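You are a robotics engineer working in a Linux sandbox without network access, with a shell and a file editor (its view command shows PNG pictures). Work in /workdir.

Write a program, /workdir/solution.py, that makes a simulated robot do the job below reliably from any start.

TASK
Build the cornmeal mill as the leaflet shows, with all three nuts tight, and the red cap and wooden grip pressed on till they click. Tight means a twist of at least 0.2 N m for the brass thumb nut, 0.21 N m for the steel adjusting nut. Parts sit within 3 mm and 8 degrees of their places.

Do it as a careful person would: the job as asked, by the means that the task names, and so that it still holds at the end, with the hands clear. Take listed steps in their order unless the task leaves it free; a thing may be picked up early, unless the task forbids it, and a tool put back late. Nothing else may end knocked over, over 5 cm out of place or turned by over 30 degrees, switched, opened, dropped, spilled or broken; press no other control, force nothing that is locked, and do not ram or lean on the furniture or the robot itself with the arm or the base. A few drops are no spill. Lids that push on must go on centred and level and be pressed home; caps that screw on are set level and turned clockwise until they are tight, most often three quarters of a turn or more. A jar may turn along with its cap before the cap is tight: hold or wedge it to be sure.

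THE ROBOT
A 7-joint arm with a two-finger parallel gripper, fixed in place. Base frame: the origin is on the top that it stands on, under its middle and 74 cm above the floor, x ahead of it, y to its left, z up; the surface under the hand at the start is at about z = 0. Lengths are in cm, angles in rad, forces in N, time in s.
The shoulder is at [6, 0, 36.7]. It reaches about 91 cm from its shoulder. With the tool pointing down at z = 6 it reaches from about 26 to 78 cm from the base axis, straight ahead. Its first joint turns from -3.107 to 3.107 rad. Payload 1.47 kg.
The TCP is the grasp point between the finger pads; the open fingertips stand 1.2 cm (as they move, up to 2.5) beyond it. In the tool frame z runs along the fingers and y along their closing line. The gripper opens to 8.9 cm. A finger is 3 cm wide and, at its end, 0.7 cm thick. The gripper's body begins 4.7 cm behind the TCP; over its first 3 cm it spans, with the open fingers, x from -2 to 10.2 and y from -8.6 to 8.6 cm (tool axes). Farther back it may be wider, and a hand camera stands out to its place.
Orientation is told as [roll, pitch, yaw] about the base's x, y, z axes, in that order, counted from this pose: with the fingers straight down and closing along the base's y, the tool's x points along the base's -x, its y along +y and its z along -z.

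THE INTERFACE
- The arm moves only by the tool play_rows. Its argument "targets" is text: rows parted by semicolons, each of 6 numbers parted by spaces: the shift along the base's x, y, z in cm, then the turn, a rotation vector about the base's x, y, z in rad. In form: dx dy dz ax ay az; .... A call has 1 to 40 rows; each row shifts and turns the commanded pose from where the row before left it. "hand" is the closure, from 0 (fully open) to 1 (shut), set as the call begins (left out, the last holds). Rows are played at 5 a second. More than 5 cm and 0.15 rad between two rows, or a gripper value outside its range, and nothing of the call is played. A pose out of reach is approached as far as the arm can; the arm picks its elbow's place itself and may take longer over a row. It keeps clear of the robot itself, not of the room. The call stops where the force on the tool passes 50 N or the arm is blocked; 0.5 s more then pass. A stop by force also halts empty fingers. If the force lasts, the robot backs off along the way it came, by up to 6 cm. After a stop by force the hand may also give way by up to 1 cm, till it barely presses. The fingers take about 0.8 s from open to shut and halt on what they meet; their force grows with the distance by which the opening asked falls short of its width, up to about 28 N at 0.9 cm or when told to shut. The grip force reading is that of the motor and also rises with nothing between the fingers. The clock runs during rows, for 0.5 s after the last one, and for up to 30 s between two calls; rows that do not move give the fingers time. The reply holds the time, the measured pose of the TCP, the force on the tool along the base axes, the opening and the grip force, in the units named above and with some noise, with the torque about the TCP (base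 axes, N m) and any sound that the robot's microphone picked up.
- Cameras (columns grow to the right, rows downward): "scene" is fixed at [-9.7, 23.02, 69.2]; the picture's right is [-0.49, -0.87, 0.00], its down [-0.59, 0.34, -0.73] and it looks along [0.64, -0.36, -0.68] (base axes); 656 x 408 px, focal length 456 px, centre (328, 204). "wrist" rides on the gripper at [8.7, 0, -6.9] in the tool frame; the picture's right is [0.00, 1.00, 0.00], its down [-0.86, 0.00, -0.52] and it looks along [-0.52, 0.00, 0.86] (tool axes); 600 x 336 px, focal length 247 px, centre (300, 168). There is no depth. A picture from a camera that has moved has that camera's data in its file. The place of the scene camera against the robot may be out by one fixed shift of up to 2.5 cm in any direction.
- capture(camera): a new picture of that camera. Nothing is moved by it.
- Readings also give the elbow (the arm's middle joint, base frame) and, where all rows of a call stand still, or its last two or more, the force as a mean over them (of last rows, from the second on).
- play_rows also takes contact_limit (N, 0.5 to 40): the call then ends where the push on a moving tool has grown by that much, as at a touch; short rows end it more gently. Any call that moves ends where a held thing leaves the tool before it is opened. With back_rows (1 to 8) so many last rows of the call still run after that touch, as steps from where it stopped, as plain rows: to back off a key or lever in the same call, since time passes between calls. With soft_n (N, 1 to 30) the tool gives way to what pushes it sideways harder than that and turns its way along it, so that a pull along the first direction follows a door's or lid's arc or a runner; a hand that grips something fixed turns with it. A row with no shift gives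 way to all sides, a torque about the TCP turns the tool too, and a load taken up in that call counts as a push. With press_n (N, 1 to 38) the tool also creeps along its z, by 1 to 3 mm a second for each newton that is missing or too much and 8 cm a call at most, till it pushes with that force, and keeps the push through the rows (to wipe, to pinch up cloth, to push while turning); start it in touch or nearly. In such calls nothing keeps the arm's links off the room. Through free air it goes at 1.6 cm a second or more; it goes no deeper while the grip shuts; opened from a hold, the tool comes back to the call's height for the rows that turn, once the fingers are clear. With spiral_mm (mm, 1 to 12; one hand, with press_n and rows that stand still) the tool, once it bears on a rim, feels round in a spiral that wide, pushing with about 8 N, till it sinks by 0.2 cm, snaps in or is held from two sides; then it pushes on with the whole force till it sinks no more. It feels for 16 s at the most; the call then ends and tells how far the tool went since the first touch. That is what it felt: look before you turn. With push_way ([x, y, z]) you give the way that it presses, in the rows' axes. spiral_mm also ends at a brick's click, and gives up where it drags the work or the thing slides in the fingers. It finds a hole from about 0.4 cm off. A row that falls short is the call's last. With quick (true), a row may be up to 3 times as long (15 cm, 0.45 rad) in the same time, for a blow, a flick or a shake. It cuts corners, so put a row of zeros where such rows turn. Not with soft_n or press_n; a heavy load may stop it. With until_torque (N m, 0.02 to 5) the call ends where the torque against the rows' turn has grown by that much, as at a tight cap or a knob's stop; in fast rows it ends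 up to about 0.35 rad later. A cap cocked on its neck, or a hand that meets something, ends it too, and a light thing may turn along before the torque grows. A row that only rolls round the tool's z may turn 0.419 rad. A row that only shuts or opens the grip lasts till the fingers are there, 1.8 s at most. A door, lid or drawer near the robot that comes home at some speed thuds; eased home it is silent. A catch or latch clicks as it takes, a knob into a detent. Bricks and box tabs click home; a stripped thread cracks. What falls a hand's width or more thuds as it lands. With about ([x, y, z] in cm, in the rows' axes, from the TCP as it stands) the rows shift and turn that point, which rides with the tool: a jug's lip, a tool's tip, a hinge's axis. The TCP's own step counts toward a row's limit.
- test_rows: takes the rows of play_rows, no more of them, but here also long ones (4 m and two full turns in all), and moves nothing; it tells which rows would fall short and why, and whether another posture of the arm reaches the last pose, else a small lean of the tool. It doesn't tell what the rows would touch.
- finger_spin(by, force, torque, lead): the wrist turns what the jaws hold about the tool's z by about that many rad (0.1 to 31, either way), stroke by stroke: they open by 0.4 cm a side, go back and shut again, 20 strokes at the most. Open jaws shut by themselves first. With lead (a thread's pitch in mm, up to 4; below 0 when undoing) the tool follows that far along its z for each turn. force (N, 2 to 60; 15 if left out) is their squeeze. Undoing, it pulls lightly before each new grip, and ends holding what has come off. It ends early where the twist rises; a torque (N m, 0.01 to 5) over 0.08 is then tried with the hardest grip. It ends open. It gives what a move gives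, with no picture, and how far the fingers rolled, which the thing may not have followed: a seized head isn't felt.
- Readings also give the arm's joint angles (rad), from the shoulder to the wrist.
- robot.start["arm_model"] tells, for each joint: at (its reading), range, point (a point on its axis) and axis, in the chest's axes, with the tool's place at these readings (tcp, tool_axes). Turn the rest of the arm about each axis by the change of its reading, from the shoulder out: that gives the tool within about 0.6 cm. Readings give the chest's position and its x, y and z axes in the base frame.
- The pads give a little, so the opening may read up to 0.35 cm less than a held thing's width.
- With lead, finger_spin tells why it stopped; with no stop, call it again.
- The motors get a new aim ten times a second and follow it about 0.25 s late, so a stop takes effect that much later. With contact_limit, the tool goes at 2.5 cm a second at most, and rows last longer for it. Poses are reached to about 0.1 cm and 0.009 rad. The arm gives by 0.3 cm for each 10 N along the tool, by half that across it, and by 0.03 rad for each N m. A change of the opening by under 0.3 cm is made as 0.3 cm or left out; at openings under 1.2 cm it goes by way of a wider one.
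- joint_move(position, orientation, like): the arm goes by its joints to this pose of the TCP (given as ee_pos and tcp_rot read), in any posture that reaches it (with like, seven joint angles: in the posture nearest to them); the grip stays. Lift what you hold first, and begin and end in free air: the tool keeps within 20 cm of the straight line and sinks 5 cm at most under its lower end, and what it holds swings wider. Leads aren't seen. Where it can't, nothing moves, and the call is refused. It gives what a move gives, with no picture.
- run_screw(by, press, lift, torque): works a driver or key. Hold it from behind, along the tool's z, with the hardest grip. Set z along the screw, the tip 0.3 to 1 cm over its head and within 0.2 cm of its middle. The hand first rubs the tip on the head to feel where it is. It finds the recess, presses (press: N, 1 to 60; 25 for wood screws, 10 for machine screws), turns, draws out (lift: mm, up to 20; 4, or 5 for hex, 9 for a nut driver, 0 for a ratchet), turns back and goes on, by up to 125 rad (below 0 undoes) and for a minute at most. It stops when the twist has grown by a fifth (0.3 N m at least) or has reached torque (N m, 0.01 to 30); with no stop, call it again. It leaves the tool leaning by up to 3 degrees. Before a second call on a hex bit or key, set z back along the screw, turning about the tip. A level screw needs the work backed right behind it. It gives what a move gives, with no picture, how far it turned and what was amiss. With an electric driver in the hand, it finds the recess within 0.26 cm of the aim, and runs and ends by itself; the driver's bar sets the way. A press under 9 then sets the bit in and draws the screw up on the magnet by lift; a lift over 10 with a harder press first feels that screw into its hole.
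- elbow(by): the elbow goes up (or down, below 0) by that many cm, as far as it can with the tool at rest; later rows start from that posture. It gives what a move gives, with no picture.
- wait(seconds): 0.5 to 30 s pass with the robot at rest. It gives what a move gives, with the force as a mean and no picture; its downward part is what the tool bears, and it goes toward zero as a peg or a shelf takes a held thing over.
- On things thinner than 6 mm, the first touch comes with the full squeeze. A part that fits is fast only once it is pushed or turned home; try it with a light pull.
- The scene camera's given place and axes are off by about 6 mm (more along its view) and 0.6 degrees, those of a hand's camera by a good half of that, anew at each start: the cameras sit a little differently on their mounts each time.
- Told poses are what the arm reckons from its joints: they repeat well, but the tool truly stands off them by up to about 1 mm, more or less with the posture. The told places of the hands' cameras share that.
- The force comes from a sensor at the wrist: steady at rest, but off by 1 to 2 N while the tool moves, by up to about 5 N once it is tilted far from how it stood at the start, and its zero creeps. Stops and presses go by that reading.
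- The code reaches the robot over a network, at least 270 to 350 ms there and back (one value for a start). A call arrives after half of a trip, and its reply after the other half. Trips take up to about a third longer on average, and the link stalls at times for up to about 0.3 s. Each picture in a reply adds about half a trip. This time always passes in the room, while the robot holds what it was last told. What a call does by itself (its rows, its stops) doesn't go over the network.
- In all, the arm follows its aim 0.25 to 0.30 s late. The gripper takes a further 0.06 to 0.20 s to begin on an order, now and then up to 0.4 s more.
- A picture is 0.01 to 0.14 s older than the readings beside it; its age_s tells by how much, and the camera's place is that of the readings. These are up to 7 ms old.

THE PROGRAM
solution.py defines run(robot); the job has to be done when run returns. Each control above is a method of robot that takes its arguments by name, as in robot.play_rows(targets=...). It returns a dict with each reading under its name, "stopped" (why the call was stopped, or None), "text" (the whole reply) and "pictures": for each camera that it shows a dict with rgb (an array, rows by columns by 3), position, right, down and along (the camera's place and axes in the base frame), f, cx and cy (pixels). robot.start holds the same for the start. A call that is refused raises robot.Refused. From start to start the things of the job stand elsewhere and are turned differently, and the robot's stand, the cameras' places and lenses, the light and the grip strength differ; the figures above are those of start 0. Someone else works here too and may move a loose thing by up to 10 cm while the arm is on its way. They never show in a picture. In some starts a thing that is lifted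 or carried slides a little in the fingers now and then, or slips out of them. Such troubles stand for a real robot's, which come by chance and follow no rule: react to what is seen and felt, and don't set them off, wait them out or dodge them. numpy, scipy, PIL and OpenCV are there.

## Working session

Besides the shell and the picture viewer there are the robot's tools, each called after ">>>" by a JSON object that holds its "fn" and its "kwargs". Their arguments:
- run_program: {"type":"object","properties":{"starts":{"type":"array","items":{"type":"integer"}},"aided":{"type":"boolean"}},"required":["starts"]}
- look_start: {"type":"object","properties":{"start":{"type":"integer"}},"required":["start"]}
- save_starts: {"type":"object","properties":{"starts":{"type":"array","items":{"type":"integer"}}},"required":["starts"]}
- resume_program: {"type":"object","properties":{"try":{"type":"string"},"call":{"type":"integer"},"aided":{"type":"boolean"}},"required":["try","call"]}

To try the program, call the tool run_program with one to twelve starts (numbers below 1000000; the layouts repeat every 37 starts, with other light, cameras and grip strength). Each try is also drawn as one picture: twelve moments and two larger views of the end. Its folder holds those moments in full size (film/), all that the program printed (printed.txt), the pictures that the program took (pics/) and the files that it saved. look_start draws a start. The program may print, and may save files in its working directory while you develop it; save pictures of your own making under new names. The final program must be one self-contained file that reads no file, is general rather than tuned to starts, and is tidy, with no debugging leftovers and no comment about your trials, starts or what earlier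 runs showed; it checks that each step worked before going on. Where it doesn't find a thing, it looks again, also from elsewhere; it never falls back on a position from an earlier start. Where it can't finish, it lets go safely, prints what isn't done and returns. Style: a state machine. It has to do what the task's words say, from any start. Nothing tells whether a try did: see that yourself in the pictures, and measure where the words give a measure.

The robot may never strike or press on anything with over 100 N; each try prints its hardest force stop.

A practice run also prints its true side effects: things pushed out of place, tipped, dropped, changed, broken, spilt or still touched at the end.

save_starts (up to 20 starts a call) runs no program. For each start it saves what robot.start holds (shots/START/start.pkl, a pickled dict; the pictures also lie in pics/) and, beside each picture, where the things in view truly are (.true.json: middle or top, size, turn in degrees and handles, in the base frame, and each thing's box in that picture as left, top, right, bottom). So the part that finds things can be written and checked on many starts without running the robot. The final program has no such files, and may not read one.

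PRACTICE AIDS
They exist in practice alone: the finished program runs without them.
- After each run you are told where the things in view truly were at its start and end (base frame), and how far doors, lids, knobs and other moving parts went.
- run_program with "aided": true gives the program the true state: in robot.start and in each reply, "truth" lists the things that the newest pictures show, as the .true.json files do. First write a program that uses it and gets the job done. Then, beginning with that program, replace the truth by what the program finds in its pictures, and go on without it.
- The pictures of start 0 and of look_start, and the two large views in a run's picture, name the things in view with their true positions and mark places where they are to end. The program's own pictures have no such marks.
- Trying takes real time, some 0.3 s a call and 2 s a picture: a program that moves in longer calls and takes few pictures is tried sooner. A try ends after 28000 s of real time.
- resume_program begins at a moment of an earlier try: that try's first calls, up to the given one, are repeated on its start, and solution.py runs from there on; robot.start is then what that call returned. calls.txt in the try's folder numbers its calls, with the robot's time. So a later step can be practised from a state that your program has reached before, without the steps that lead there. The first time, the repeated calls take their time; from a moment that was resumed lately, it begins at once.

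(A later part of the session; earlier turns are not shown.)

```bash
cd /workdir && cat src/d_vision.py src/e_world.py
```

```text
# ---------------------------------------------------------------- seeing

# colour name: (hue from, hue to in degrees, least saturation, most saturation, most brightness)
COLOURS = {
    "dark": (0, 360, 0.0, 0.42, 0.62), "grey": (0, 360, 0.0, 0.24, 1.0), "pale": (0, 360, 0.0, 0.36, 1.0),
    "lemon": (40, 80, 0.14, 0.62, 1.0), "wood": (12, 50, 0.2, 0.75, 1.0), "brass": (33, 64, 0.3, 1.0, 1.0),
    "bronze": (8, 50, 0.4, 1.0, 1.0), "green": (85, 185, 0.15, 1.0, 1.0), "red": (335, 375, 0.35, 1.0, 1.0),
}


def sample(image, uv, method=cv2.INTER_LINEAR):
    """The image's values at pixel places of any shape (..., 2)."""
    flat = (uv.reshape(-1, 2) - 0.5).astype(np.float32)
    padded = np.concatenate([flat, np.zeros((-len(flat) % 512, 2), np.float32)]).reshape(-1, 512, 2)
    values = cv2.remap(image, padded, None, method, borderMode=cv2.BORDER_REPLICATE)
    return values.reshape(-1, *image.shape[2:])[:len(flat)].reshape(*uv.shape[:-1], *image.shape[2:])


class View:
    """A wrist picture with the place that it was taken from."""

    def __init__(self, picture, opening, correction):
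        axes = Rotation.from_matrix(np.array([picture[key] for key in ("right", "down", "along")], float).T)
        self.told = pose(picture["position"], axes.as_matrix())
        self.tool = self.told @ inv(CAMERA_MOUNT)
        self.focal, self.centre = picture["f"], np.array([picture["cx"], picture["cy"]])
        self.lens = np.array([[self.focal, 0, picture["cx"]], [0, self.focal, picture["cy"]], [0, 0, 1.0]])
        self.correct(correction)
        self.image = cv2.GaussianBlur(np.asarray(picture["rgb"], np.float32), (0, 0), 0.6)
        self.size = np.array(self.image.shape[1::-1])
        self.opening = round(opening, 1)
        self.exact_opening = opening
        self.screens = [(pads(self.opening), self.tool), (hand(self.opening), self.tool)]
        self.cache = {}

    def correct(self, correction):
        """Takes the camera to stand off its told place by `correction`."""
        self.camera = self.told @ correction
        self.back = inv(self.camera)

    def pixels(self, in_camera):
        return in_camera[..., :2] / np.maximum(in_camera[..., 2:], 0.5) * self.focal + self.centre

    def project(self, points, shift=(0, 0, 0)):
        """The pixels of points (n x 3) that are shifted by `shift`; those behind the camera come out mirrored."""
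        matrix = self.lens @ self.back[:3]
        matrix[:, 3] += matrix[:, :3] @ shift
        return cv2.perspectiveTransform(points[None], matrix)[0]

    def shows(self, points, screens=()):
        """Which of the points are in the picture and not hidden."""
        shown = self.inside(self.project(points)) & (apply(self.back, points)[:, 2] > 2)
        shown[shown] = ~self.screened(points[shown], screens)
        return shown

    def inside(self, uv, margin=3):
        return np.all((uv > margin) & (uv < self.size - margin), axis=-1)

    def scale(self, point):
        """Pixels to the centimetre at a point."""
        return self.focal / max(1.0, apply(self.back, point)[2])

    def screened(self, points, things=()):
        """Which points the hand or one of the things hides."""
        result = np.zeros(len(points), bool)
        if not len(points):
            return result
        for grow, screens in ((0.12, self.screens), (0.0, [(thing.kind.shape, thing.frame) for thing in things])):
            for shape, frame in screens:
                back = inv(frame)
                result |= shape.hides(apply(back, points), apply(back, self.camera[:3, 3]), grow - 0.03)
        return result

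    def colour(self, name):
        """Per pixel: 1 for the colour, 0 for another, and 0.5 on the hand or in a glare."""
        if name not in self.cache:
            hue, saturation, value = cv2.split(cv2.cvtColor(self.image / 255, cv2.COLOR_RGB2HSV))
            first, last, least, most, brightest = COLOURS[name]
            least = np.where(value > 0.97, 0.3 * least, least)
            mask = (((hue - first) % 360 <= last - first) & (saturation >= least) & (saturation <= most)
                    & (value <= brightest)).astype(np.float32)
            mask[self.hand_mask() | (value > 0.97) & (saturation < least)] = 0.5
            mask[[0, -1]] = mask[:, [0, -1]] = 0.5
            self.cache[name] = mask
        return self.cache[name]

    def hand_mask(self):
        if "hand" not in self.cache:
            mask = np.zeros(self.image.shape[:2], np.uint8)
            for shape, frame in self.screens:
                for solid in shape.solids:
                    points = apply(self.back @ frame, solid.skin(1.0))
                    if np.sum(points[:, 2] > 2) > 2:
                        outline = cv2.convexHull(self.pixels(points[points[:, 2] > 2]).astype(np.int32))
                        cv2.fillConvexPoly(mask, outline, 1)
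            self.cache["hand"] = cv2.dilate(mask, np.ones((7, 7), np.uint8)) > 0
        return self.cache["hand"]

    def directions(self, blur):
        """Per pixel: the doubled angle of the edge direction as a vector, of length near 1 on a clear edge."""
        if blur not in self.cache:
            du, dv = (cv2.Sobel(self.image, cv2.CV_32F, *order, scale=1 / 8) for order in ((1, 0), (0, 1)))
            uu, vv, uv = (cv2.GaussianBlur(np.sum(a * b, 2), (0, 0), blur) for a, b in ((du, du), (dv, dv), (du, dv)))
            floor = (1.5 + 0.022 * cv2.GaussianBlur(self.image.mean(2), (0, 0), 2)) ** 2
            field = np.dstack([vv - uu, -2 * uv]) / (uu + vv + floor)[..., None]
            field[self.hand_mask()] = 0
            field[[0, -1]] = field[:, [0, -1]] = 0
            self.cache[blur] = field
        return self.cache[blur]

    def edge_support(self, uv, along, blur):
        """How well the picture's edges agree with edges through `uv` in the directions `along`: -1 to 1."""
        field = sample(self.directions(blur), uv)
        du, dv = along[..., 0], along[..., 1]
        return (field[..., 0] * (du * du - dv * dv) + field[..., 1] * 2 * du * dv) / (du * du + dv * dv + 1e-12)

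    def nearest_edges(self, uv, normals, radius):
        """For each place: how far along its normal the best edge lies, and how clear it is (0 to 1)."""
        steps = np.arange(-radius - 1, radius + 1.01, 0.5)
        across = np.c_[-normals[:, 1], normals[:, 0]]
        places = uv[:, None] + steps[None, :, None] * normals[:, None]
        profile = sum(sample(self.image, places + k * across[:, None], cv2.INTER_CUBIC) for k in (-1, 0, 1)) / 3
        slope = np.linalg.norm(profile[:, 2:] - profile[:, :-2], axis=2)
        steps, inner = steps[2:-2], slope[:, 1:-1]
        merit = np.where((inner >= slope[:, :-2]) & (inner >= slope[:, 2:]),
                         inner * np.exp(-(steps / radius) ** 2), 0)
        rows, best = np.arange(len(uv)), merit.argmax(1)
        before, peak, after = slope[rows, best], slope[rows, best + 1], slope[rows, best + 2]
        bend = np.minimum(before - 2 * peak + after, -1e-6)
        offset = steps[best] + np.clip(0.25 * (before - after) / bend, -0.3, 0.3)
        clear = np.clip(peak / (6 + 0.1 * profile.mean((1, 2))), 0, 1)
        return offset, np.where(merit.max(1) > 0, clear, 0)


class Sighting:
    """A shape looked for in a view. `place` gives its pose in the camera's frame from the unknowns of a fit."""

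    def __init__(self, view, shape, place, screens=(), bare=False):
        self.view, self.shape, self.place, self.screens, self.bare = view, shape, place, screens, bare

    def select(self, unknowns):
        """Chooses the edge points that show, and returns their pixels and directions."""
        view, in_camera = self.view, self.place(unknowns)
        step = max(self.shape.step, 1.5 * apply(in_camera, self.shape.middle)[2] / view.focal)
        points, tangents = self.shape.edges(inv(in_camera)[:3, 3], step)
        uv = view.pixels(apply(in_camera, points))
        along = view.pixels(apply(in_camera, points + 0.01 * tangents)) - uv
        shown = view.inside(uv) & (apply(in_camera, points)[:, 2] > 2)
        if not self.bare:
            shown[shown] = ~view.screened(apply(view.camera @ in_camera, points[shown]), self.screens)
        self.points, self.share = points[shown], float(shown.mean())
        return uv[shown], along[shown] / (np.linalg.norm(along[shown], axis=1)[:, None] + 1e-12)


def fit(sightings, spread, radii, start=None):
    """Finds the unknowns (about zero, within `spread`) that lay the shapes' edges on the pictures' edges.
    Each round looks for the edges within the next of the `radii` (pixels)."""
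    spread = np.asarray(spread, float)
    unknowns = np.zeros(len(spread)) if start is None else np.array(start, float)
    for radius in radii:
        errors, slopes, weights = [], [], []
        for sighting in sightings:
            uv, along = sighting.select(unknowns)
            if len(uv) < 6:
                continue
            normals = np.c_[along[:, 1], -along[:, 0]]
            offset, clear = sighting.view.nearest_edges(uv, normals, radius)
            moved = [sighting.view.pixels(apply(sighting.place(unknowns + 1e-4 * nudge), sighting.points))
                     for nudge in np.eye(len(spread))]
            slopes.append(np.stack([np.sum((m - uv) * normals, 1) for m in moved], 1) * 1e4)
            errors.append(-offset)
            weights.append(clear ** 2)
        if not errors:
            break
        errors, slopes, weights = np.concatenate(errors), np.vstack(slopes), np.concatenate(weights)
        prior, change = 2.0 / spread ** 2, np.zeros(len(spread))
        for _ in range(8):
            robust = weights / (1 + ((errors + slopes @ change) / max(0.5, radius / 4)) ** 2)
            change = -np.linalg.solve(slopes.T @ (slopes * robust[:, None]) + np.diag(prior),
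                                      slopes.T @ (robust * errors) + prior * unknowns)
        unknowns += change
    return unknowns


def agreement(sightings, unknowns):
    """How well the fitted edges are borne out (up to 1), and the largest share of a shape's edges that shows."""
    support = [np.zeros(4)]
    for sighting in sightings:
        uv, along = sighting.select(unknowns)
        if len(uv):
            support.append(sighting.view.edge_support(uv, along, 0.6))
    return float(np.concatenate(support).mean()), max(sighting.share for sighting in sightings)


def locate(kind, guess, views, screens=(), shift=0.5, turn=0.1, rise=1e-4, lean=1e-5, radii=(5, 3, 2, 1.5)):
    """Fits a thing's pose near a guess. Returns the pose, the agreement and the share of it that shows."""
    sightings = [Sighting(view, kind.shape, lambda u, back=view.back: back @ nudged(guess, u), screens)
                 for view in views]
    unknowns = fit(sightings, (shift, shift, rise, lean, lean, turn if kind.period or is_lying(guess) else 1e-5), radii)
    return (nudged(guess, unknowns), *agreement(sightings, unknowns))


def colour_share(kind, frame, views, screens=()):
    """The share of a thing's visible probes that has its colour."""
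    probes, hits = apply(frame, kind.probes + [0, 0, 0.05]), [np.full(1, 0.5)]
    for view in views:
        uv = view.project(probes)[view.shows(probes, screens)]
        if len(uv):
            hits.append(sample(view.colour(kind.colour), uv))
    return float(np.concatenate(hits).mean())


def judge(kind, guess, views, screens):
    """How sure a fit near the guess is, and its pose. What lies may be propped up at one end. A lying dowel is told
    from a rod or a rim in that its edges do not go on beyond its ends."""
    widest = min(9.0, max(4.0, 2 * kind.grid * views[0].scale(guess[:3, 3])))
    radii = np.geomspace(widest, 1.5, 4 + (widest > 5)).round(1)
    frame, agreed, share = locate(kind, guess, views, screens, shift=2 * kind.grid, turn=0.2, radii=radii)
    if is_lying(guess) and len(views) > 1:
        propped = locate(kind, frame, views, screens, rise=0.3, lean=0.15)
        if propped[1] > agreed + 0.1 and apply(propped[0] - frame, kind.shape.middle)[2] > 0:
            frame, agreed, share = propped
    if is_lying(guess) and kind in (DOWEL, GLINT):
        axis = apply(frame, np.outer((0.5, 1, 1.5), kind.shape.middle))
        alike = max(view.shows(axis, screens).mean() for view in views)
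        beyond = [locate(kind, frame @ upright(z=z), views, screens, radii=())[1] for z in (-3.3, 3.3)]
        agreed -= max(0.0, np.mean(beyond) - 0.05)
    else:
        alike = colour_share(kind, frame, views, screens)
    return agreed * min(1.0, 0.3 + share) * (0.35 + 0.65 * alike), frame


def merits(kind, view, places, yaws):
    """How much the view suggests the kind standing at each of the places (n x 3), for each of the yaws."""
    result = np.zeros((len(yaws), len(places)), np.float32)
    middles = apply(view.back, places + kind.shape.middle * UP)
    seen = np.flatnonzero(view.inside(view.pixels(middles), -30) & (middles[:, 2] > 5))
    places, blur = places.astype(np.float32), 1.0 if kind.grid < 0.35 else 2.0 if kind.grid < 0.9 else 3.5
    result[:, seen] = -0.25
    for row, yaw in zip(result, yaws):
        axes, index, spots = rot((0, 0, yaw)), seen, places[seen]
        misses, support = np.zeros((2, len(seen)), np.float32)
        for count, probe in enumerate(kind.probes @ axes.T, 1):
            if len(index):
                misses += 1 - sample(view.colour(kind.colour), view.project(spots, probe), cv2.INTER_NEAREST)
            if len(index) and count > 0.5 * len(kind.probes):
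                keep = np.flatnonzero(misses <= 0.5 * len(kind.probes))
                index, spots, misses, support = index[keep], spots[keep], misses[keep], support[keep]
        for count, (point, tangent) in enumerate(zip(*(part @ axes.T for part in kind.outline)), 1):
            if len(index):
                uv = view.project(spots, point)
                support += view.edge_support(uv, view.project(spots, point + 0.1 * tangent) - uv, blur)
            if len(index) and count % 8 == 0:
                keep = np.flatnonzero(support > 0.1 * count)
                index, spots, misses, support = index[keep], spots[keep], misses[keep], support[keep]
        row[index] = support / len(kind.outline[0]) - 0.3 * misses / len(kind.probes)
    return result


def proposals(kind, views, places, count):
    """The poses among the places at which the views together suggest the kind most, best first."""
    reach = np.linalg.norm(kind.outline[0][:, :2], axis=1).max()
    turns = 1 if kind.period < 1.1 else int(kind.period * reach / (1.6 * kind.grid)) + 1
    yaws = np.arange(turns) * kind.period / turns
    most, total, votes = np.zeros((3, turns, len(places)), np.float32)
    for view in views:
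        merit = merits(kind, view, places, yaws)
        most, total, votes = np.maximum(most, merit), total + merit, votes + (merit != 0)
    merit = (most + total / (1 + votes)).ravel()
    hopeful, best = np.flatnonzero(merit > 0.15), []
    for k in hopeful[np.argsort(-merit[hopeful])[:60 * count]]:
        yaw, place = yaws[k // len(places)], places[k % len(places)]
        if len(best) < count and all(norm(place - frame[:3, 3]) > 3 * kind.grid + 0.3
                                     or abs(wrap(yaw - yaw_of(frame), kind.period or 1)) > 0.4 for frame in best):
            best.append(upright(*place, yaw))
    return [frame @ kind.rest for frame in best]


def best_views(kind, frame, views, screens, count):
    """The views that show most of a thing."""
    points = apply(frame, kind.outline[0][:12])
    ranked = sorted(((view.shows(points, screens).sum() * view.scale(frame[:3, 3]), view) for view in views),
                    key=lambda entry: -entry[0])
    return [view for value, view in ranked[:count] if value > 0]


def calibrate(base, views):
    """Fits the base's pose and the camera's true place on the hand to views from all sides."""
    def correction(u):
        return pose(u[6:9], rot(u[9:12]))

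    sightings = [Sighting(view, BASE.shape, lambda u, told=view.told: inv(told @ correction(u)) @ nudged(base, u))
                 for view in views]
    spread = (1, 1, 0.03, 3e-4, 3e-4, 0.05, 0.4, 0.4, 0.6, 0.01, 0.01, 0.01)
    unknowns = fit(sightings, spread, (7, 5, 3, 2))
    sightings += [Sighting(view, finger_edges(view.exact_opening), lambda u: inv(CAMERA_MOUNT @ correction(u)),
                           bare=True) for view in views]
    unknowns = fit(sightings, spread, (3, 2, 1.5, 1.5), unknowns)
    return nudged(base, unknowns), correction(unknowns), agreement(sightings[:len(views)], unknowns)[0]


def measure_hold(thing, grasp, before, after, screens):
    """A thing's pose in the tool's frame, from a view before the fingers closed on it and one after, with the
    agreement of the latter. In closing they draw it into their middle, and turn flat sides parallel to them."""
    def held(u):
        frame, middle = inv(after.tool) @ nudged(thing.frame, u), grasp.frame[:3, 3]
        place = apply(frame, middle) * (1, 0, 1)
        if thing.kind in (BOX, CRANK) or is_lying(thing.frame):
            return pose(place) @ inv(grasp.frame)
        return shifted(frame, place - apply(frame, middle))

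    sightings = [Sighting(before, thing.kind.shape, lambda u: before.back @ nudged(thing.frame, u), screens),
                 Sighting(after, thing.kind.shape, lambda u: after.back @ after.tool @ held(u), screens)]
    shift = 0.03 if thing.kind is DOWEL else 0.15
    unknowns = fit(sightings, (shift, shift, 0.01, 1e-5, 1e-5, 0.05 if thing.kind.period else 1e-5), (3, 2, 1.5))
    return held(unknowns), agreement(sightings[1:], unknowns)[0]


def track_hold(kind, grasp, held, view):
    """The held thing's pose in the tool's frame, and how well the view agrees with it. The pose is changed only where
    the view clearly shows that the thing has slid or turned between the pads."""
    pivot, mount = pose(apply(held, grasp.spot + 0.4 * UP)), view.back @ view.tool
    down, across = -view.tool[2, :3] * (1, 0, 1), np.array([0, 1.0, 0])
    ahead, play = np.cross(down, across), 0.04 if kind.period else 1e-5

    def slipped(slide, aside, pitch, roll, yaw):
        change = np.r_[slide * down + aside * ahead, pitch * across + roll * ahead + yaw * down]
        return nudged(pivot, change) @ inv(pivot) @ held

    def tried(start, spread, radii):
        sightings = [Sighting(view, kind.shape, lambda u: mount @ slipped(*(u + start)))]
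        unknowns = fit(sightings, spread, radii)
        slip = unknowns + start
        doubt = 0.04 * abs(slip[0]) + 0.1 * abs(slip[1]) + 0.3 * norm(slip[2:])
        return agreement(sightings, unknowns)[0] - doubt, slipped(*slip)

    steady = tried(np.zeros(5), (0.03, 0.03, 0.003, 0.003, play / 15), (1.5, 1.5))[0]
    starts = [(slide, 0, 0, 0, 0) for slide in (0, 0.3, 0.6, 0.9, 1.2)]
    starts += [(0, 0, pitch, 0, 0) for pitch in (-0.25, -0.12, 0.12, 0.25) if kind is not DOWEL]
    starts += [(0, 0, 0, roll, 0) for roll in (-0.08, 0.08) if kind in (GRIP, CAP, CRANK)]
    starts += [(slide, 0, 0, 0, yaw) for slide in (0, 0.6) for yaw in (-0.08, 0.08) if kind.period]
    fits = [tried(start, (0.2, 0.05, 0.02, 0.02, play), (5, 3, 2, 1.5)) for start in starts]
    agreed, best = max(fits, key=lambda found: found[0])
    print('track', round(steady, 2), round(agreed, 2), change_to(held, best), 'SLID' if agreed > steady + 0.1 else '')  #D
    return (best, agreed) if agreed > steady + 0.1 else (held, steady)


# ---------------------------------------------------------------- what stands where

DEBUG = []  #D
SURE, QUITE_SURE = 0.3, 0.45
TRAYS = (GREY_TRAY, YELLOW_TRAY)
PARTS = [BOX, LOWER, BEARING, UPPER, HOUSING, THUMB_NUT, THUMB_NUT, HOPPER, CRANK, SPACER, STEEL_NUT, GRIP, CAP]


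def gap(shape, frame, other, other_frame, cap=3.0):
    """About how far two shapes are apart, up to `cap`."""
    relative = inv(other_frame) @ frame
    apart = norm(apply(relative, shape.middle) - other.middle) - shape.radius - other.radius
    if apart > cap:
        return cap
    near = other.distance(apply(relative, shape.skin), cap)
    return near if near < -0.3 else min(near, shape.distance(apply(inv(relative), other.skin), cap))


class World:
    """The things found so far, and the `mirages`: kinds and places that were seen, but where nothing was felt."""

    def __init__(self):
        self.things, self.mirages = [], []

    def all(self, *kinds):
        return [thing for thing in self.things if thing.kind in kinds]

    def first(self, kind):
        return next(iter(self.all(kind)), None)

    def loose(self, *kinds):
        return [thing for thing in self.all(*kinds) if not thing.fitted]

    def screens(self, *but):
        """The things that can hide others."""
        return [thing for thing in self.things if thing not in but and thing.kind not in TRAYS]

    def floor(self, points):
        """The height of the table, of a tray's floor or of the base's deck under the points."""
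        heights = np.zeros(len(points))
        for thing in self.all(*TRAYS) + self.all(BASE):
            local = apply(inv(thing.frame), points)[:, :2]
            heights[np.all(np.abs(local) < thing.kind.shape.high[:2], axis=1)] = (
                DECK if thing.kind is BASE else TRAY_FLOOR)
        return heights

    def places(self, grid, near=None, within=None, deck=False):
        """A grid of places where things can stand: round a point, or all over the arm's reach."""
        centre, radius = (ARM_AXIS, 94.0) if near is None else (near, within)
        steps = np.arange(-radius, radius + 1e-6, grid)
        points = np.stack(np.meshgrid(centre[0] + steps, centre[1] + steps, [0.0]), -1).reshape(-1, 3)
        points = points[(np.linalg.norm(points[:, :2] - centre[:2], axis=1) <= radius) & (points[:, 0] > 0)]
        for thing in self.all(LEAFLET) if deck else self.all(BASE, LEAFLET):
            local, shape = apply(inv(thing.frame), points)[:, :2], thing.kind.shape
            points = points[np.any((local < shape.low[:2]) | (local > shape.high[:2]), axis=1)]
        points[:, 2] = self.floor(points)
        return points

    def rate(self, kind, guess, views, but=()):
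        """Fits a thing near a guess. Returns how sure that is (up to 1) and its pose."""
        screens = self.screens(*but)
        views = best_views(kind, guess, views, screens, 5)
        looks = (kind, GLINT) if kind is DOWEL and is_lying(guess) else (kind,)
        return max((judge(look, guess, views, screens) for look in looks if views), key=lambda entry: entry[0],
                   default=(0.0, guess))

    def search(self, kinds, views, near=None, within=None, fallen=False, least=SURE):
        """Adds those of the kinds (one entry for each thing wanted) that the views show; returns the new things.
        What may have `fallen` is also looked for on its side and on the base's deck."""
        rated = []
        for kind in dict.fromkeys(kinds):
            for look in [kind, FALLEN[kind]] if fallen and kind in FALLEN else [kind]:
                places = self.places(look.grid, near, within, fallen)
                if kind in (BASE, LEAFLET, *TRAYS):
                    places[:, 2] = 0
                rated += [(*self.rate(kind, guess, views), kind)
                          for guess in proposals(look, views, places, 3 + kinds.count(kind))]
        wanted, found = list(kinds), []
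        for sureness, frame, kind in sorted(rated, key=lambda entry: -entry[0]):
            free = kind in TRAYS and all(norm(frame[:3, 3] - other.position) > 22 for other in self.all(*TRAYS))
            free = free or kind not in TRAYS and all(
                gap(kind.shape, frame, other.kind.shape, other.frame) > -0.15 for other in self.screens())
            taken = self.mirages + [(other.kind, other.position) for other in self.things]
            free = free and all(kind is not other or norm(frame[:2, 3] - place[:2]) > 0.6 for other, place in taken)
            DEBUG.append((kind.name, round(sureness, 2), frame[:2, 3].round(1).tolist(), round(math.degrees(yaw_of(frame))), is_lying(frame), free and kind in wanted))  #D
            if sureness > max(least, QUITE_SURE * is_lying(frame)) and kind in wanted and free:
                wanted.remove(kind)
                found.append(Thing(kind, frame))
                self.things.append(found[-1])
        return found
```

```bash
cd /workdir && cat src/g_plan.py src/h_scout.py
```

```text
# ---------------------------------------------------------------- how things are held

TURNS = 24
SHUNNED = 5.0


class Grasp:
    """The tool's pose in a thing's frame, with the lowest `spot` of the thing that is between the pads. The hand
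    comes and goes along `way`; `loose` is the opening for that."""

    def __init__(self, frame, spot, width, cost, way=UP, slack=1.4):
        self.frame, self.spot, self.width, self.cost, self.way = frame, spot, width, cost, way
        self.loose = round(min(WIDEST, width + slack), 1)


def side_grasps(width, low, tilts, loss=0.4, at=(0, 0), turns=range(TURNS), most=PAD_HALF, slack=1.4, cost=0.0):
    """Rings of grasps on an upright wall, one ring for each tilt, the best first. The pads reach down to the
    height `low`; tilted, they hold nearer to their lowest corner, so as to lose at most `loss` of the wall."""
    rings = []
    for rank, tilt in enumerate(tilts):
        inset = min(most, loss / max(abs(math.sin(tilt)), 1e-6))
        touch = np.array([(inset - PAD_HALF) * math.copysign(1, tilt), 0, fingertip(width)])
        spot = np.array([*at, low + inset * abs(math.sin(tilt))])
        axes = {turn: hand_axes(2 * PI * turn / TURNS, tilt) for turn in turns}
        rings.append({turn: Grasp(pose(spot - each @ touch, each), spot, width, cost + 0.25 * rank, UP, slack)
                      for turn, each in axes.items()})
    return rings


def rim_grasps():
    """Grasps on the hopper's sloping wall, with one finger inside it."""
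    slope, rings = math.atan2(4.71 - 2.14, 4.2 - 0.88), []
    for side in (-1, 1):
        axes = hand_axes(0, 0, -side * slope)
        frame = pose(np.array([0, side * 4.35, 4.2]) + axes[:, 2] * (1.6 - fingertip(0.65)), axes)
        ring = {turn: upright(yaw=2 * PI * turn / TURNS) @ frame for turn in range(TURNS)}
        rings.append({turn: Grasp(tool, apply(tool, (0, 0, fingertip(0.65) - 0.2)), 0.65, 0.0, -tool[:3, 2], 1.8)
                      for turn, tool in ring.items()})
    return rings


def lying_grasps(kind, frame, leans):
    """Grasps across a thing that lies on its side, the best first. Each of the `leans` is the hand's yaw against the
    thing's top end, and its tilt."""
    width, height = WAISTS[kind]
    spot, heading, rings = height * UP, math.atan2(frame[1, 2], frame[0, 2]), []
    for rank, (yaw, tilt) in enumerate(leans):
        axes = hand_axes(heading + yaw, tilt)
        touch = (-math.copysign(PAD_HALF, tilt) * (abs(tilt) > 0.1), 0, fingertip(width))
        tool = inv(frame) @ pose(apply(frame, spot) - min(0.6, width / 2 - 0.12) * UP - axes @ touch, axes)
        drop = max(0.0, 0.15 - apply(tool, pads(width).skin)[:, 2].min()) if leans is RIGHTING_LEANS else 0.0
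        rings.append({0: Grasp(tool, spot, width, 0.2 * rank + drop, -tool[:3, 2])})
    return rings


# the width of each thing that can fall over, at the height where it is then taken
WAISTS = {DOWEL: (1.0, 2.2), THUMB_NUT: (2.42, 1.35), GRIP: (2.94, 3.7), CAP: (1.74, 1.05)}
RIGHTING_LEANS = ((0, 0.9), (0, 1.0), (0, 1.1), (0, 0.8), (PI, -0.6))
RELAYING_LEANS = [(yaw, tilt) for tilt in (0.0, 0.3, -0.3, 0.6) for yaw in (0, PI)]
ANY_TILT = (0.0, 0.25, -0.25, 0.5, -0.45, 0.7, -0.6)
STEEP = (0.6, 0.55, 0.65, 0.5, 0.7)
GRASPS = {
    BOX: side_grasps(1.6, 0.75, ANY_TILT[:4], 1.5, (0, -6.05), (6, 18)),
    DOWEL: side_grasps(1.0, 1.15, (-0.4, -0.45), 1.0, most=2.2, slack=0.9),
    LOWER: side_grasps(5.74, 0.3, STEEP, slack=1.0),
    BEARING: side_grasps(2.12, 0.13, STEEP, 0.22),
    UPPER: side_grasps(2.28, 5.3, (0.0, 0.5, 0.6), 1.0),
    HOUSING: side_grasps(5.18, 4.3, STEEP),
    THUMB_NUT: side_grasps(2.42, 0.45, ANY_TILT[:1]),
    HOPPER: rim_grasps(),
    CRANK: (side_grasps(3.1, 0.15, (0.01, 0.25, 0.5, 0.7), 0.3, turns=(2, 22), most=0.95)
            + side_grasps(3.1, 0.15, (-0.01, -0.25, -0.45, -0.6), 0.3, turns=(10, 14), most=0.95)
            + side_grasps(1.54, 0.15, ANY_TILT, 0.3, (3.5, 0), (0, 12), cost=0.5)),
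    SPACER: side_grasps(2.9, 0.13, ANY_TILT, 0.22),
    STEEL_NUT: side_grasps(3.04, 0.3, ANY_TILT[:1]),
    GRIP: side_grasps(2.94, 2.4, ANY_TILT, 1.0),
    CAP: side_grasps(1.74, 0.35, ANY_TILT),
}
SHIFTING_GRASPS = {
    BOX: side_grasps(6.5, 1.0, ANY_TILT, 0.8, turns=(6, 18)),
    LOWER: side_grasps(5.74, 0.3, ANY_TILT),
    BEARING: side_grasps(2.12, 0.13, ANY_TILT, 0.22),
    UPPER: side_grasps(2.28, 5.3, ANY_TILT, 1.0),
    HOUSING: side_grasps(5.18, 4.3, ANY_TILT + (0.85,)),
    THUMB_NUT: side_grasps(2.42, 0.3, ANY_TILT),
    CRANK: side_grasps(0.79, 1.5, ANY_TILT, 0.6, (CRANK_PIN_X, 0)),
    STEEL_NUT: side_grasps(3.04, 0.2, ANY_TILT),
}
PIN_GRASPS = side_grasps(0.79, 1.5, ANY_TILT, 0.6, (CRANK_PIN_X, 0), (0, 1, 11, 12, 13, 23))
PRESSING_LEANS = ((0.0, 0.0), (0.12, 0.9), (0.12, 1.2), (0.18, 1.2), (0.25, 1.2), (-0.35, -1.2))
DRAGGING_LEANS = [(tilt, -math.copysign(PAD_HALF, tilt)) for tilt in (0.25, -0.25, 0.5, -0.45, 0.7, -0.6, 0.9)]


class Step:
    """One part of the leaflet: its seat on the base, and the heights of its foot at which it meets a guide on its
    way down. It may be let go `short` above its seat, and `finish` names the state that makes it fast. Where it
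    sits on a part that has play, `rider` is that part with the seat on it. What keys its turn is `key` off its axis."""

    def __init__(self, kind, seat, gates, finish="check", short=0.0, rider=None, key=None):
        self.kind, self.seat, self.gates = kind, seat, gates
        self.finish, self.short, self.rider, self.key = finish, short, rider, key

    def may_bind(self, height):
        """Whether the part's foot at that height is on its way along the spindle, with nothing to stop it there."""
        lowest = self.gates[-1] if self.key else self.seat[2, 3] + self.short + 0.15
        return (self.finish == "check" and lowest < height < SPINDLE_TOP
                and all(abs(height - gate) > 0.3 for gate in self.gates))


LOWER_TOP = DECK + 1.77
UPPER_FOOT = 8.1
UPPER_TOP, SHOULDER, HOUSING_TOP = UPPER_FOOT + 8.62, UPPER_FOOT + 7.45, DECK + 5.78
DOWEL_FOOT = 4.75
LEAD, THREAD_RUN, HEX_PLAY = 0.1 / (2 * PI), 0.7, 0.06
STEPS = (
    [Step(BOX, upright(0, SLOT_MOUTH + 4.2, APRON), (), "push")]
    + [Step(DOWEL, upright(x, 0, DOWEL_FOOT), (DECK,), "press", 0.8) for x in (-DOWEL_X, DOWEL_X)]
    + [Step(LOWER, upright(0, 0, DECK), (SPINDLE_TOP, DOWEL_FOOT + 3), short=0.4, key=DOWEL_X),
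       Step(BEARING, upright(0, 0, LOWER_TOP), (SPINDLE_TOP,)),
       Step(UPPER, upright(0, 0, UPPER_FOOT, HEX_PLAY), (SPINDLE_TOP, LOWER_TOP + 0.88)),
       Step(HOUSING, upright(0, 0, DECK), (SPINDLE_TOP, UPPER_FOOT + 1.6, STUD_TOP), key=STUD_X)]
    + [Step(THUMB_NUT, upright(x, 0, DECK + 0.69), (STUD_TOP,), "screw") for x in (-STUD_X, STUD_X)]
    + [Step(HOPPER, upright(0, 0, 11.0), (SPINDLE_TOP, HOUSING_TOP), rider=(HOUSING, upright())),
       Step(CRANK, upright(0, 0, SHOULDER), (SPINDLE_TOP, UPPER_TOP), rider=(UPPER, upright()), key=0.9),
       Step(SPACER, upright(0, 0, UPPER_TOP + 0.08), (SPINDLE_TOP,)),
       Step(STEEL_NUT, upright(0, 0, UPPER_TOP + 0.98), (SPINDLE_TOP,), "screw"),
       Step(GRIP, upright(CRANK_PIN_X, 0, SHOULDER + 1.2), (SHOULDER + 3.5,), "press",
            rider=(CRANK, upright(CRANK_PIN_X))),
       Step(CAP, upright(0, 0, 19.5), (SPINDLE_TOP,), "press")])


def box_poses(depth):
    """The box's poses on the base as it goes in nose first, clear of a tray's rim, and is set level."""
    mouth = pose((0, SLOT_MOUTH, APRON + 0.36), rot((-0.06, 0, 0)))
    return [mouth @ upright(0, -5.3), mouth @ upright(0, 0.4), upright(0, SLOT_MOUTH - 4.15 + depth, APRON + 0.08)]


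class Plan:
    """A grasp, and the poses through which the held thing goes to where it is let go. If that is not its seat,
    `then` names the state that follows. A nut can be turned clockwise by `stroke` from there."""

    def __init__(self, grasp, poses, then=None, stroke=0.0):
        self.grasp, self.poses, self.then, self.stroke = grasp, poses, then, stroke


class Planner:
    """Chooses grasps that the arm reaches, clear of everything, both where a thing is and where it goes."""

    def __init__(self, pilot):
        self.pilot, self.world, self.kinematics = pilot, pilot.world, pilot.kinematics
        self.shunned = []

    def strain(self, tool, openings, obstacles, rise=6.0, way=UP):
        """How awkward a pose of the tool is, and the rise from it along `way`; infinite if it can't be taken. Poses
        much like one that has failed count as very awkward."""
        joints = self.kinematics.solve(tool, wrist=HANDY_WRIST)
        if joints is None or self.kinematics.solve(shifted(tool, rise * way), joints) is None:
            return math.inf
        room = min(1.0, self.pilot.arm_room(joints, obstacles) - 0.5)
        for opening in openings:
            if room > 0.2:
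                room = self.pilot.room([(hand(opening), tool), (pads(opening), shifted(tool, way))], obstacles, room)
        if room > 0.2:
            walls = [(shape, frame) for shape, frame in obstacles if frame[2, 3] < 3 and shape is not BASE.shape]
            room = self.pilot.room([(pads(max(openings)), tool)], walls, room, table=False)
        if room > 0.2:
            risen = [(part(max(openings)), shifted(tool, up * way)) for part in (pads, hand) for up in (2, 4, 6)]
            room = self.pilot.room(risen, [(STAND, np.eye(4))], room, table=False)
        if room <= 0.2:
            return math.inf
        failures = sum(norm(change_to(tool, other) * (0.1, 0.1, 0.1, 1, 1, 1)) < 0.45 for other in self.shunned)
        return (1.5 * (1 - room) + 0.4 * max(0, abs(joints[6]) - 1.8) + max(0, 0.8 - joints[3]) + SHUNNED * failures
                + max(0, joints[3] - 2.8) + max(0, abs(joints[4]) - 1.0) + max(0, 0.3 - joints[5]))

    def pick_strain(self, kind, frame, grasp, but):
        own = [] if kind is HOPPER else [(kind.shape, frame)]
        return self.strain(frame @ grasp.frame, (grasp.loose,), self.pilot.obstacles(but) + own)

    def put_strain(self, kind, poses, grasp, but):
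        obstacles, total = self.pilot.obstacles(but), 0.0
        for frame in poses[::-1]:
            openings = (round(grasp.width, 1), grasp.loose) if frame is poses[-1] else (round(grasp.width, 1),)
            total = max(total, self.strain(frame @ grasp.frame, openings, obstacles, 3.0))
            if total == math.inf:
                break
        return total

    def best(self, kind, frame, rings, poses, period, but, but_at_goal=None):
        """The cheapest grasp that takes a thing from `frame` through the poses, which may be turned by any multiple
        of `period`. Returns the cost and the plan."""
        def wrist(tool):
            return abs(wrap(bearing(tool[:3, 3]) - math.atan2(-tool[0, 1], tool[1, 1]) - PI))

        def turned(change):
            return [each @ upright(yaw=2 * PI * change / TURNS) for each in poses]

        stride, options, known = max(1, round(period * TURNS / (2 * PI))), [], {}
        for number, ring in enumerate(rings):
            for turn, grasp in ring.items():
                for change in range(0, TURNS, stride):
                    twists = wrist(frame @ grasp.frame), wrist(turned(change)[-1] @ grasp.frame)
                    options.append((grasp.cost + 0.05 * sum(twists), number, turn, change))
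        least, plan = math.inf, None
        for cost, number, turn, change in sorted(options):
            if cost >= least - 0.1:
                break
            grasp, start, goal = rings[number][turn], ("pick", number, turn), ("put", number, (turn + change) % TURNS)
            if start not in known:
                known[start] = self.pick_strain(kind, frame, grasp, but)
            if cost + known[start] < least and goal not in known:
                known[goal] = self.put_strain(kind, turned(change), grasp, but_at_goal or but)
            if cost + known[start] + known.get(goal, math.inf) < least:
                least, plan = cost + known[start] + known[goal], Plan(grasp, turned(change))
        return least, plan

    def to_seat(self, thing, frame, step):
        """The plan that takes a thing from `frame` to the step's seat, or None."""
        base = self.world.first(BASE).frame
        if is_lying(frame):
            return None
        if step.kind is BOX:
            routes = [[base @ each for each in box_poses(depth)] for depth in (6.5, 5.6, 4.7)]
            routes = [poses for poses in routes if self.box_fits(thing, poses)]
        else:
            heights = step.gates[0] + 0.5 - step.seat[2, 3], step.short
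            routes = [[shifted(base @ step.seat, height * UP) for height in heights]]
        if step.finish == "screw":
            return self.to_thread(thing, frame, routes[0])
        plans = (self.best(step.kind, frame, GRASPS[step.kind], poses, step.kind.period, (thing,))[1]
                 for poses in routes)
        return next(filter(None, plans), None)

    def to_thread(self, nut, frame, poses):
        """The plan that sets a nut on its thread where the hand has the longest clockwise stroke before it."""
        ring, obstacles = GRASPS[nut.kind][0], self.pilot.obstacles((nut,))
        free = [all(self.strain(each @ grasp.frame, (grasp.loose,), obstacles, 3.0) < SHUNNED for each in poses)
                for grasp in ring.values()]
        lengths = [next((n for n in range(13) if not free[(turn - n) % TURNS]), 13) for turn in ring]
        strains = [self.pick_strain(nut.kind, frame, grasp, (nut,)) for grasp in ring.values()]
        start, turn = int(np.argmax(lengths)), int(np.argmin(strains))
        if lengths[start] < 3 or strains[turn] == math.inf:
            return None
        turned = upright(yaw=2 * PI * (start - turn) / TURNS)
        return Plan(ring[turn], [each @ turned for each in poses], stroke=2 * PI * (lengths[start] - 1) / TURNS)

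    def presser(self, thing, tops, leans):
        """The handiest pose of the shut fingers on the first of the points `tops` that they can also take on the
        others, or None. Each of the `leans` is a tilt and the place on the fingertips that bears."""
        obstacles, heading = self.pilot.obstacles((thing,)), yaw_of(self.world.first(BASE).frame)
        least, chosen = math.inf, None
        for tilt, offset in leans:
            for turn in range(TURNS):
                if 2 * abs(tilt) < least:
                    axes = hand_axes(heading + 2 * PI * turn / TURNS, tilt)
                    tools = [pose(top - axes @ (offset, 0, fingertip(0)), axes) for top in tops]
                    cost = 2 * abs(tilt) + max(self.strain(tool, (0.0,), obstacles, 3.0, -axes[:, 2]) for tool in tools)
                    if cost < least:
                        least, chosen = cost, tools[0]
        return chosen

    def box_fits(self, box, poses):
        others = self.pilot.obstacles((box, self.world.first(BASE)))
        return all(self.pilot.room([(BOX.shape, frame)], others, table=False) > 0.05 for frame in poses)

    def free_spots(self, thing):
        """Poses on the trays, some way apart, where a thing has room; the roomiest and handiest first."""
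        others, kind, spots, chosen = self.pilot.obstacles((thing,)), thing.kind, [], []
        for tray_ in self.world.all(*TRAYS):
            turns = np.arange(0, kind.period, PI / 4) + yaw_of(tray_.frame)
            for x, y in itertools.product(range(-10, 11, 2), range(-12, 13, 2)):
                for yaw in turns if kind.period > 1.1 else [yaw_of(thing.frame)]:
                    middle = apply(tray_.frame, (x, y, TRAY_FLOOR))
                    frame = upright(*middle, yaw) @ upright(*-kind.shape.middle[:2])
                    room = self.pilot.room([(kind.shape, frame)], others, 4.0, table=False)
                    if room > 0.7:
                        spots.append((abs(norm(middle - ARM_AXIS) - 48) / 10 - room / 2, len(spots), frame))
        for _, _, frame in sorted(spots):
            if len(chosen) < 60 and all(norm(change_to(frame, other) * (1, 1, 1, 9, 9, 9)) > 3.5 for other in chosen):
                chosen.append(frame)
        return chosen

    def takeable(self, thing, frame):
        """The rings of those grasps by which a thing can be taken from `frame` to be stood elsewhere."""
        kind = thing.kind
        rings = (lying_grasps(kind, frame, RIGHTING_LEANS) if is_lying(frame)
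                 else SHIFTING_GRASPS.get(kind, []) + GRASPS[kind])
        rings = [{turn: grasp for turn, grasp in ring.items()
                  if self.pick_strain(kind, frame, grasp, (thing,)) < math.inf} for ring in rings]
        return [ring for ring in rings if ring]

    def parking(self, thing, step):
        """The plan that stands a thing where it can be taken to its seat from, or None."""
        rings = self.takeable(thing, thing.frame)
        for spot in self.free_spots(thing) if rings else []:
            plan = self.best(thing.kind, thing.frame, rings, [spot], thing.kind.period, (thing,))[1]
            if plan and self.to_seat(thing, plan.poses[-1], step):
                return Plan(plan.grasp, plan.poses, "choose")
        return None

    def relaying(self, thing):
        """The plan that lays a fallen thing down where it can be stood up from, or None."""
        kind, others = thing.kind, self.pilot.obstacles((thing,))
        for spot in self.free_spots(thing) if is_lying(thing.frame) else []:
            frame = upright(*spot[:3, 3], bearing(spot[:3, 3]) + PI) @ FALLEN[kind].rest
            if self.pilot.room([(kind.shape, frame)], others, table=False) > 0.7 and self.takeable(thing, frame):
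                rings = lying_grasps(kind, thing.frame, RELAYING_LEANS)
                plan = self.best(kind, thing.frame, rings, [frame], 2 * PI, (thing,))[1]
                if plan:
                    return Plan(plan.grasp, plan.poses, "choose")
        return None

    def dragging(self, thing):
        """A pose of the shut fingers on a low thing, and the way by which they can drag it into the open; or None."""
        others, shape, ways = self.pilot.obstacles((thing,)), thing.kind.shape, []
        for distance, turn in itertools.product((3.0, 6.0), range(0, TURNS, 2)):
            way = rot((0, 0, 2 * PI * turn / TURNS))[:, 0] * distance
            rooms = [self.pilot.room([(shape, shifted(thing.frame, share * way))], others, table=False)
                     for share in np.linspace(0, 1, 7)]
            if min(rooms) > min(0.3, rooms[0] - 0.05) and rooms[-1] > 0.7:
                ways.append((0.1 * distance - rooms[-1], len(ways), way))
        for _, _, way in sorted(ways) if thing.kind.probes[0, 2] < 2 and not is_lying(thing.frame) else []:
            top = apply(thing.frame, (0, 0, thing.kind.probes[0, 2])) + 0.5 * way / norm(way)
            tool = self.presser(thing, (top, top + way), DRAGGING_LEANS)
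            if tool is not None and self.takeable(thing, shifted(thing.frame, way)):
                return tool, way
        return None


# ---------------------------------------------------------------- looking round

OVERVIEWS = ((34, 1.0, 0.1), (40, 0.65, 0.6), (40, -0.1, 0.6), (34, 0.0, 0.1))
SIDE_VIEWS = ((36, 1.7, 0.5), (36, -0.9, 0.5))
# twist, tilt and roll of the hand, the camera's distance, the base's offset in the picture, and the opening
ROUND_VIEWS = ((-2.4, 0, 0, 31, 0, 8.9), (-1.5, -0.4, 0, 30, 7, 8.9), (-0.7, 0.3, 0, 33, -9, 5.3),
               (0, 0, 0.35, 31, 0, 5.3), (0.9, 0.5, 0, 30, 0, 2.7), (2.3, -0.3, 0, 31, -6, 8.9))


class Scout:
    """Takes the camera to where it sees things, and keeps the world up to date."""

    def __init__(self, pilot):
        self.pilot, self.arm, self.world = pilot, pilot.arm, pilot.world

    def view_from(self, radius, heading, tilt):
        """A list with the view from high over a place."""
        place = ARM_AXIS + (radius * math.cos(heading), radius * math.sin(heading), 35)
        self.pilot.travel(pose(place, hand_axes(heading + PI, tilt)))
        return [self.arm.look()]

    def view_of(self, point, distance, twist=0.0, tilts=(0.5, 0.7, 0.3, 0.9, 0.0), roll=0.0, aside=0.0, above=0.0):
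        """A list with a view of the point, or an empty one if there is no room for that."""
        for extra in (0, 4, 8):
            for tilt in tilts:
                spot = self.pilot.viewpoint(point, distance + extra, twist, tilt, roll, aside, above)
                if spot:
                    self.pilot.travel(spot[0], joints=spot[1])
                    return [self.arm.look()]
        return []

    def survey(self):
        """Finds the base, calibrates the camera on it, and finds everything else."""
        arm, world = self.arm, self.world
        world.things = []
        arm.shift(max(0.0, 35 - arm.tool[2, 3]) * UP, 4.0, hand=1.0)
        arm.unwind()
        views = [view for spot in OVERVIEWS for view in self.view_from(*spot)]
        if not world.search([BASE], views):
            views += [view for spot in SIDE_VIEWS for view in self.view_from(*spot)]
            if not world.search([BASE], views):
                raise Setback("the mill base is not in sight", "survey")
        base = world.first(BASE)
        world.search([LEAFLET], views, base.position, 40)
        around_base = []
        for twist, tilt, roll, distance, aside, opening in ROUND_VIEWS:
            arm.grip(opening)
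            around_base += self.view_of(base.position + 8 * UP, distance, twist, (tilt,), roll, aside)
        frame, arm.correction, agreed = calibrate(base.frame, around_base)
        if len(around_base) < 4 or agreed < 0.55:
            raise Setback("the pictures of the mill base do not agree", "survey")
        base.frame, world.things = upright(*frame[:2, 3], 0, yaw_of(frame)), [base]
        for view in views + around_base:
            view.correct(arm.correction)
        world.search([LEAFLET], views + around_base, base.position, 40)
        world.search(list(TRAYS), views + around_base)
        arm.grip(0)
        for thing in world.all(*TRAYS):
            views += self.view_of(thing.position, 38, 0.0, above=7) + self.view_of(thing.position, 30, 0.6, above=4)
        world.search(PARTS + [RACK], views)
        self.find_dowels(views)

    def find_dowels(self, views):
        """Adds the dowels that the views show in the rack's holes."""
        world = self.world
        for rack in world.all(RACK):
            for hole in (rack.frame @ upright(x, 0, RACK_FLOOR) for x in (-RACK_X, RACK_X)):
                known = [thing.position for thing in world.all(DOWEL)] + [place for _, place in world.mirages]
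                if all(norm(hole[:3, 3] - place) > 1 for place in known) and world.rate(DOWEL, hole, views)[0] > SURE:
                    world.things.append(Thing(DOWEL, hole))

    def seek(self, kind, near=None):
        """Looks for a thing that is missing: first round the place where it was, then everywhere."""
        world, views, known = self.world, [], len(self.world.all(kind))
        spots = [(near, distance, twist) for distance, twist in ((24, 0.0), (27, 1.2), (30, -1.2)) if near is not None]
        spots += [(thing.position, 34, twist) for twist in (-0.7, 1.3) for thing in world.all(*TRAYS, BASE)]
        looks = [functools.partial(self.view_of, *spot, above=5) for spot in spots]
        looks += [functools.partial(self.view_from, *spot) for spot in OVERVIEWS + SIDE_VIEWS]
        self.arm.grip(0)
        for look in looks:
            views += look()
            if len(views) > 1:
                if kind is DOWEL:
                    world.search([] if world.all(RACK) else [RACK], views[-3:])
                    self.find_dowels(views[-3:])
                if len(world.all(kind)) > known or world.search([kind], views[-3:], fallen=True, least=QUITE_SURE):
                    return True
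        return bool(world.search([kind], views, fallen=True))

    def confirm(self, thing, views):
        """Brings a thing's pose up to date from the views. A thing that has gone is looked for round about in the
        last of them, and forgotten if it is not found. Tells whether it was where it was thought to be."""
        world, kind = self.world, thing.kind
        for rack in world.all(RACK) if kind is DOWEL else []:
            place = inv(rack.frame) @ thing.frame
            if abs(place[0, 3]) < 3 and abs(place[1, 3]) < 0.5 and place[2, 3] < 0.6:
                there = self.confirm(rack, views)
                thing.frame = rack.frame @ place
                if there and world.rate(kind, thing.frame, views[-1:], (thing,))[0] > 0.15:
                    return True
                world.things.remove(thing)
                return False
        sureness, frame = world.rate(kind, thing.frame, views[-1:], (thing,))
        print('confirm', kind.name, round(sureness, 2), frame[:3, 3] - thing.position, round(wrap(yaw_of(frame) - yaw_of(thing.frame)), 3))  #D
        if sureness < QUITE_SURE:
            world.things.remove(thing)
            least = 0.2 if kind is DOWEL else SURE
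            found = world.search([kind], views[-1:], thing.position, 14, True, max(SURE, sureness + 0.1))
            if found and norm(found[0].position - frame[:3, 3]) > 0.5 or not found and sureness < least:
                return False
            world.things = [other for other in world.things if other not in found] + [thing]
        change = change_to(thing.frame, frame)
        thing.frame = frame
        if norm(change[:3]) < 0.15 and len(views) > 1:
            thing.frame = locate(kind, frame, views, world.screens(thing), 0.1, 0.05, radii=(2, 1.5))[0]
        return norm(change[:3]) < 0.6 and norm(change[3:]) < 0.15

    def refresh(self, view, near):
        """Follows up the loose things round a place that have been moved."""
        world = self.world
        for thing in world.loose(*PARTS):
            shown = view.shows(apply(thing.frame, thing.kind.outline[0]), world.screens(thing)).mean()
            if 1 < norm(thing.position - near) < 16 and shown > 0.8 and view.scale(thing.position) > 9:
                if world.rate(thing.kind, thing.frame, [view], (thing,))[0] < 0.15:
                    print('refresh', thing.kind.name)  #D
                    world.things.remove(thing)
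                    if not world.search([thing.kind], [view], thing.position, 12):
                        world.things.append(thing)

    def find_turn(self, thing):
        """Brings the turn of a thing on the spindle up to date; tells whether it was seen."""
        views, screens = [], self.world.screens(thing)
        guesses = [thing.frame @ upright(yaw=turn) for turn in np.linspace(-0.7, 0.7, 36)]
        for twist in (0.0, 1.3, -1.3):
            views += self.view_of(apply(thing.frame, thing.kind.shape.middle), 18, twist)
            fits = [locate(thing.kind, guess, views, screens, 0.05, 0.1, 0.05) for guess in guesses if views]
            frame, agreed, _ = max(fits, key=lambda found: found[1], default=(None, 0, 0))
            print('turn', round(agreed, 2), np.degrees(yaw_of(frame)))  #D
            if agreed > 0.45:
                thing.frame = upright(*thing.position, yaw_of(frame))
                return True
        return False

    def relocate(self):
        """Finds the base anew, and takes along what is fitted to it."""
        world, base = self.world, self.world.first(BASE)
        views = [view for twist in (0.0, 1.3, -1.3) for view in self.view_of(base.position + 6 * UP, 33, twist)]
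        guesses = [base.frame] + proposals(BASE, views, World().places(BASE.grid, base.position, 14), 3)
        sureness, frame = max((world.rate(BASE, guess, views, (base,)) for guess in guesses), key=lambda r: r[0])
        print('relocate', round(sureness, 2), change_to(base.frame, frame))  #D
        if sureness < SURE:
            raise Setback("the mill base is not in sight", "relocate")
        move = upright(*frame[:2, 3], 0, yaw_of(frame)) @ inv(base.frame)
        for thing in world.things:
            if thing is base or thing.fitted:
                thing.frame = move @ thing.frame
```

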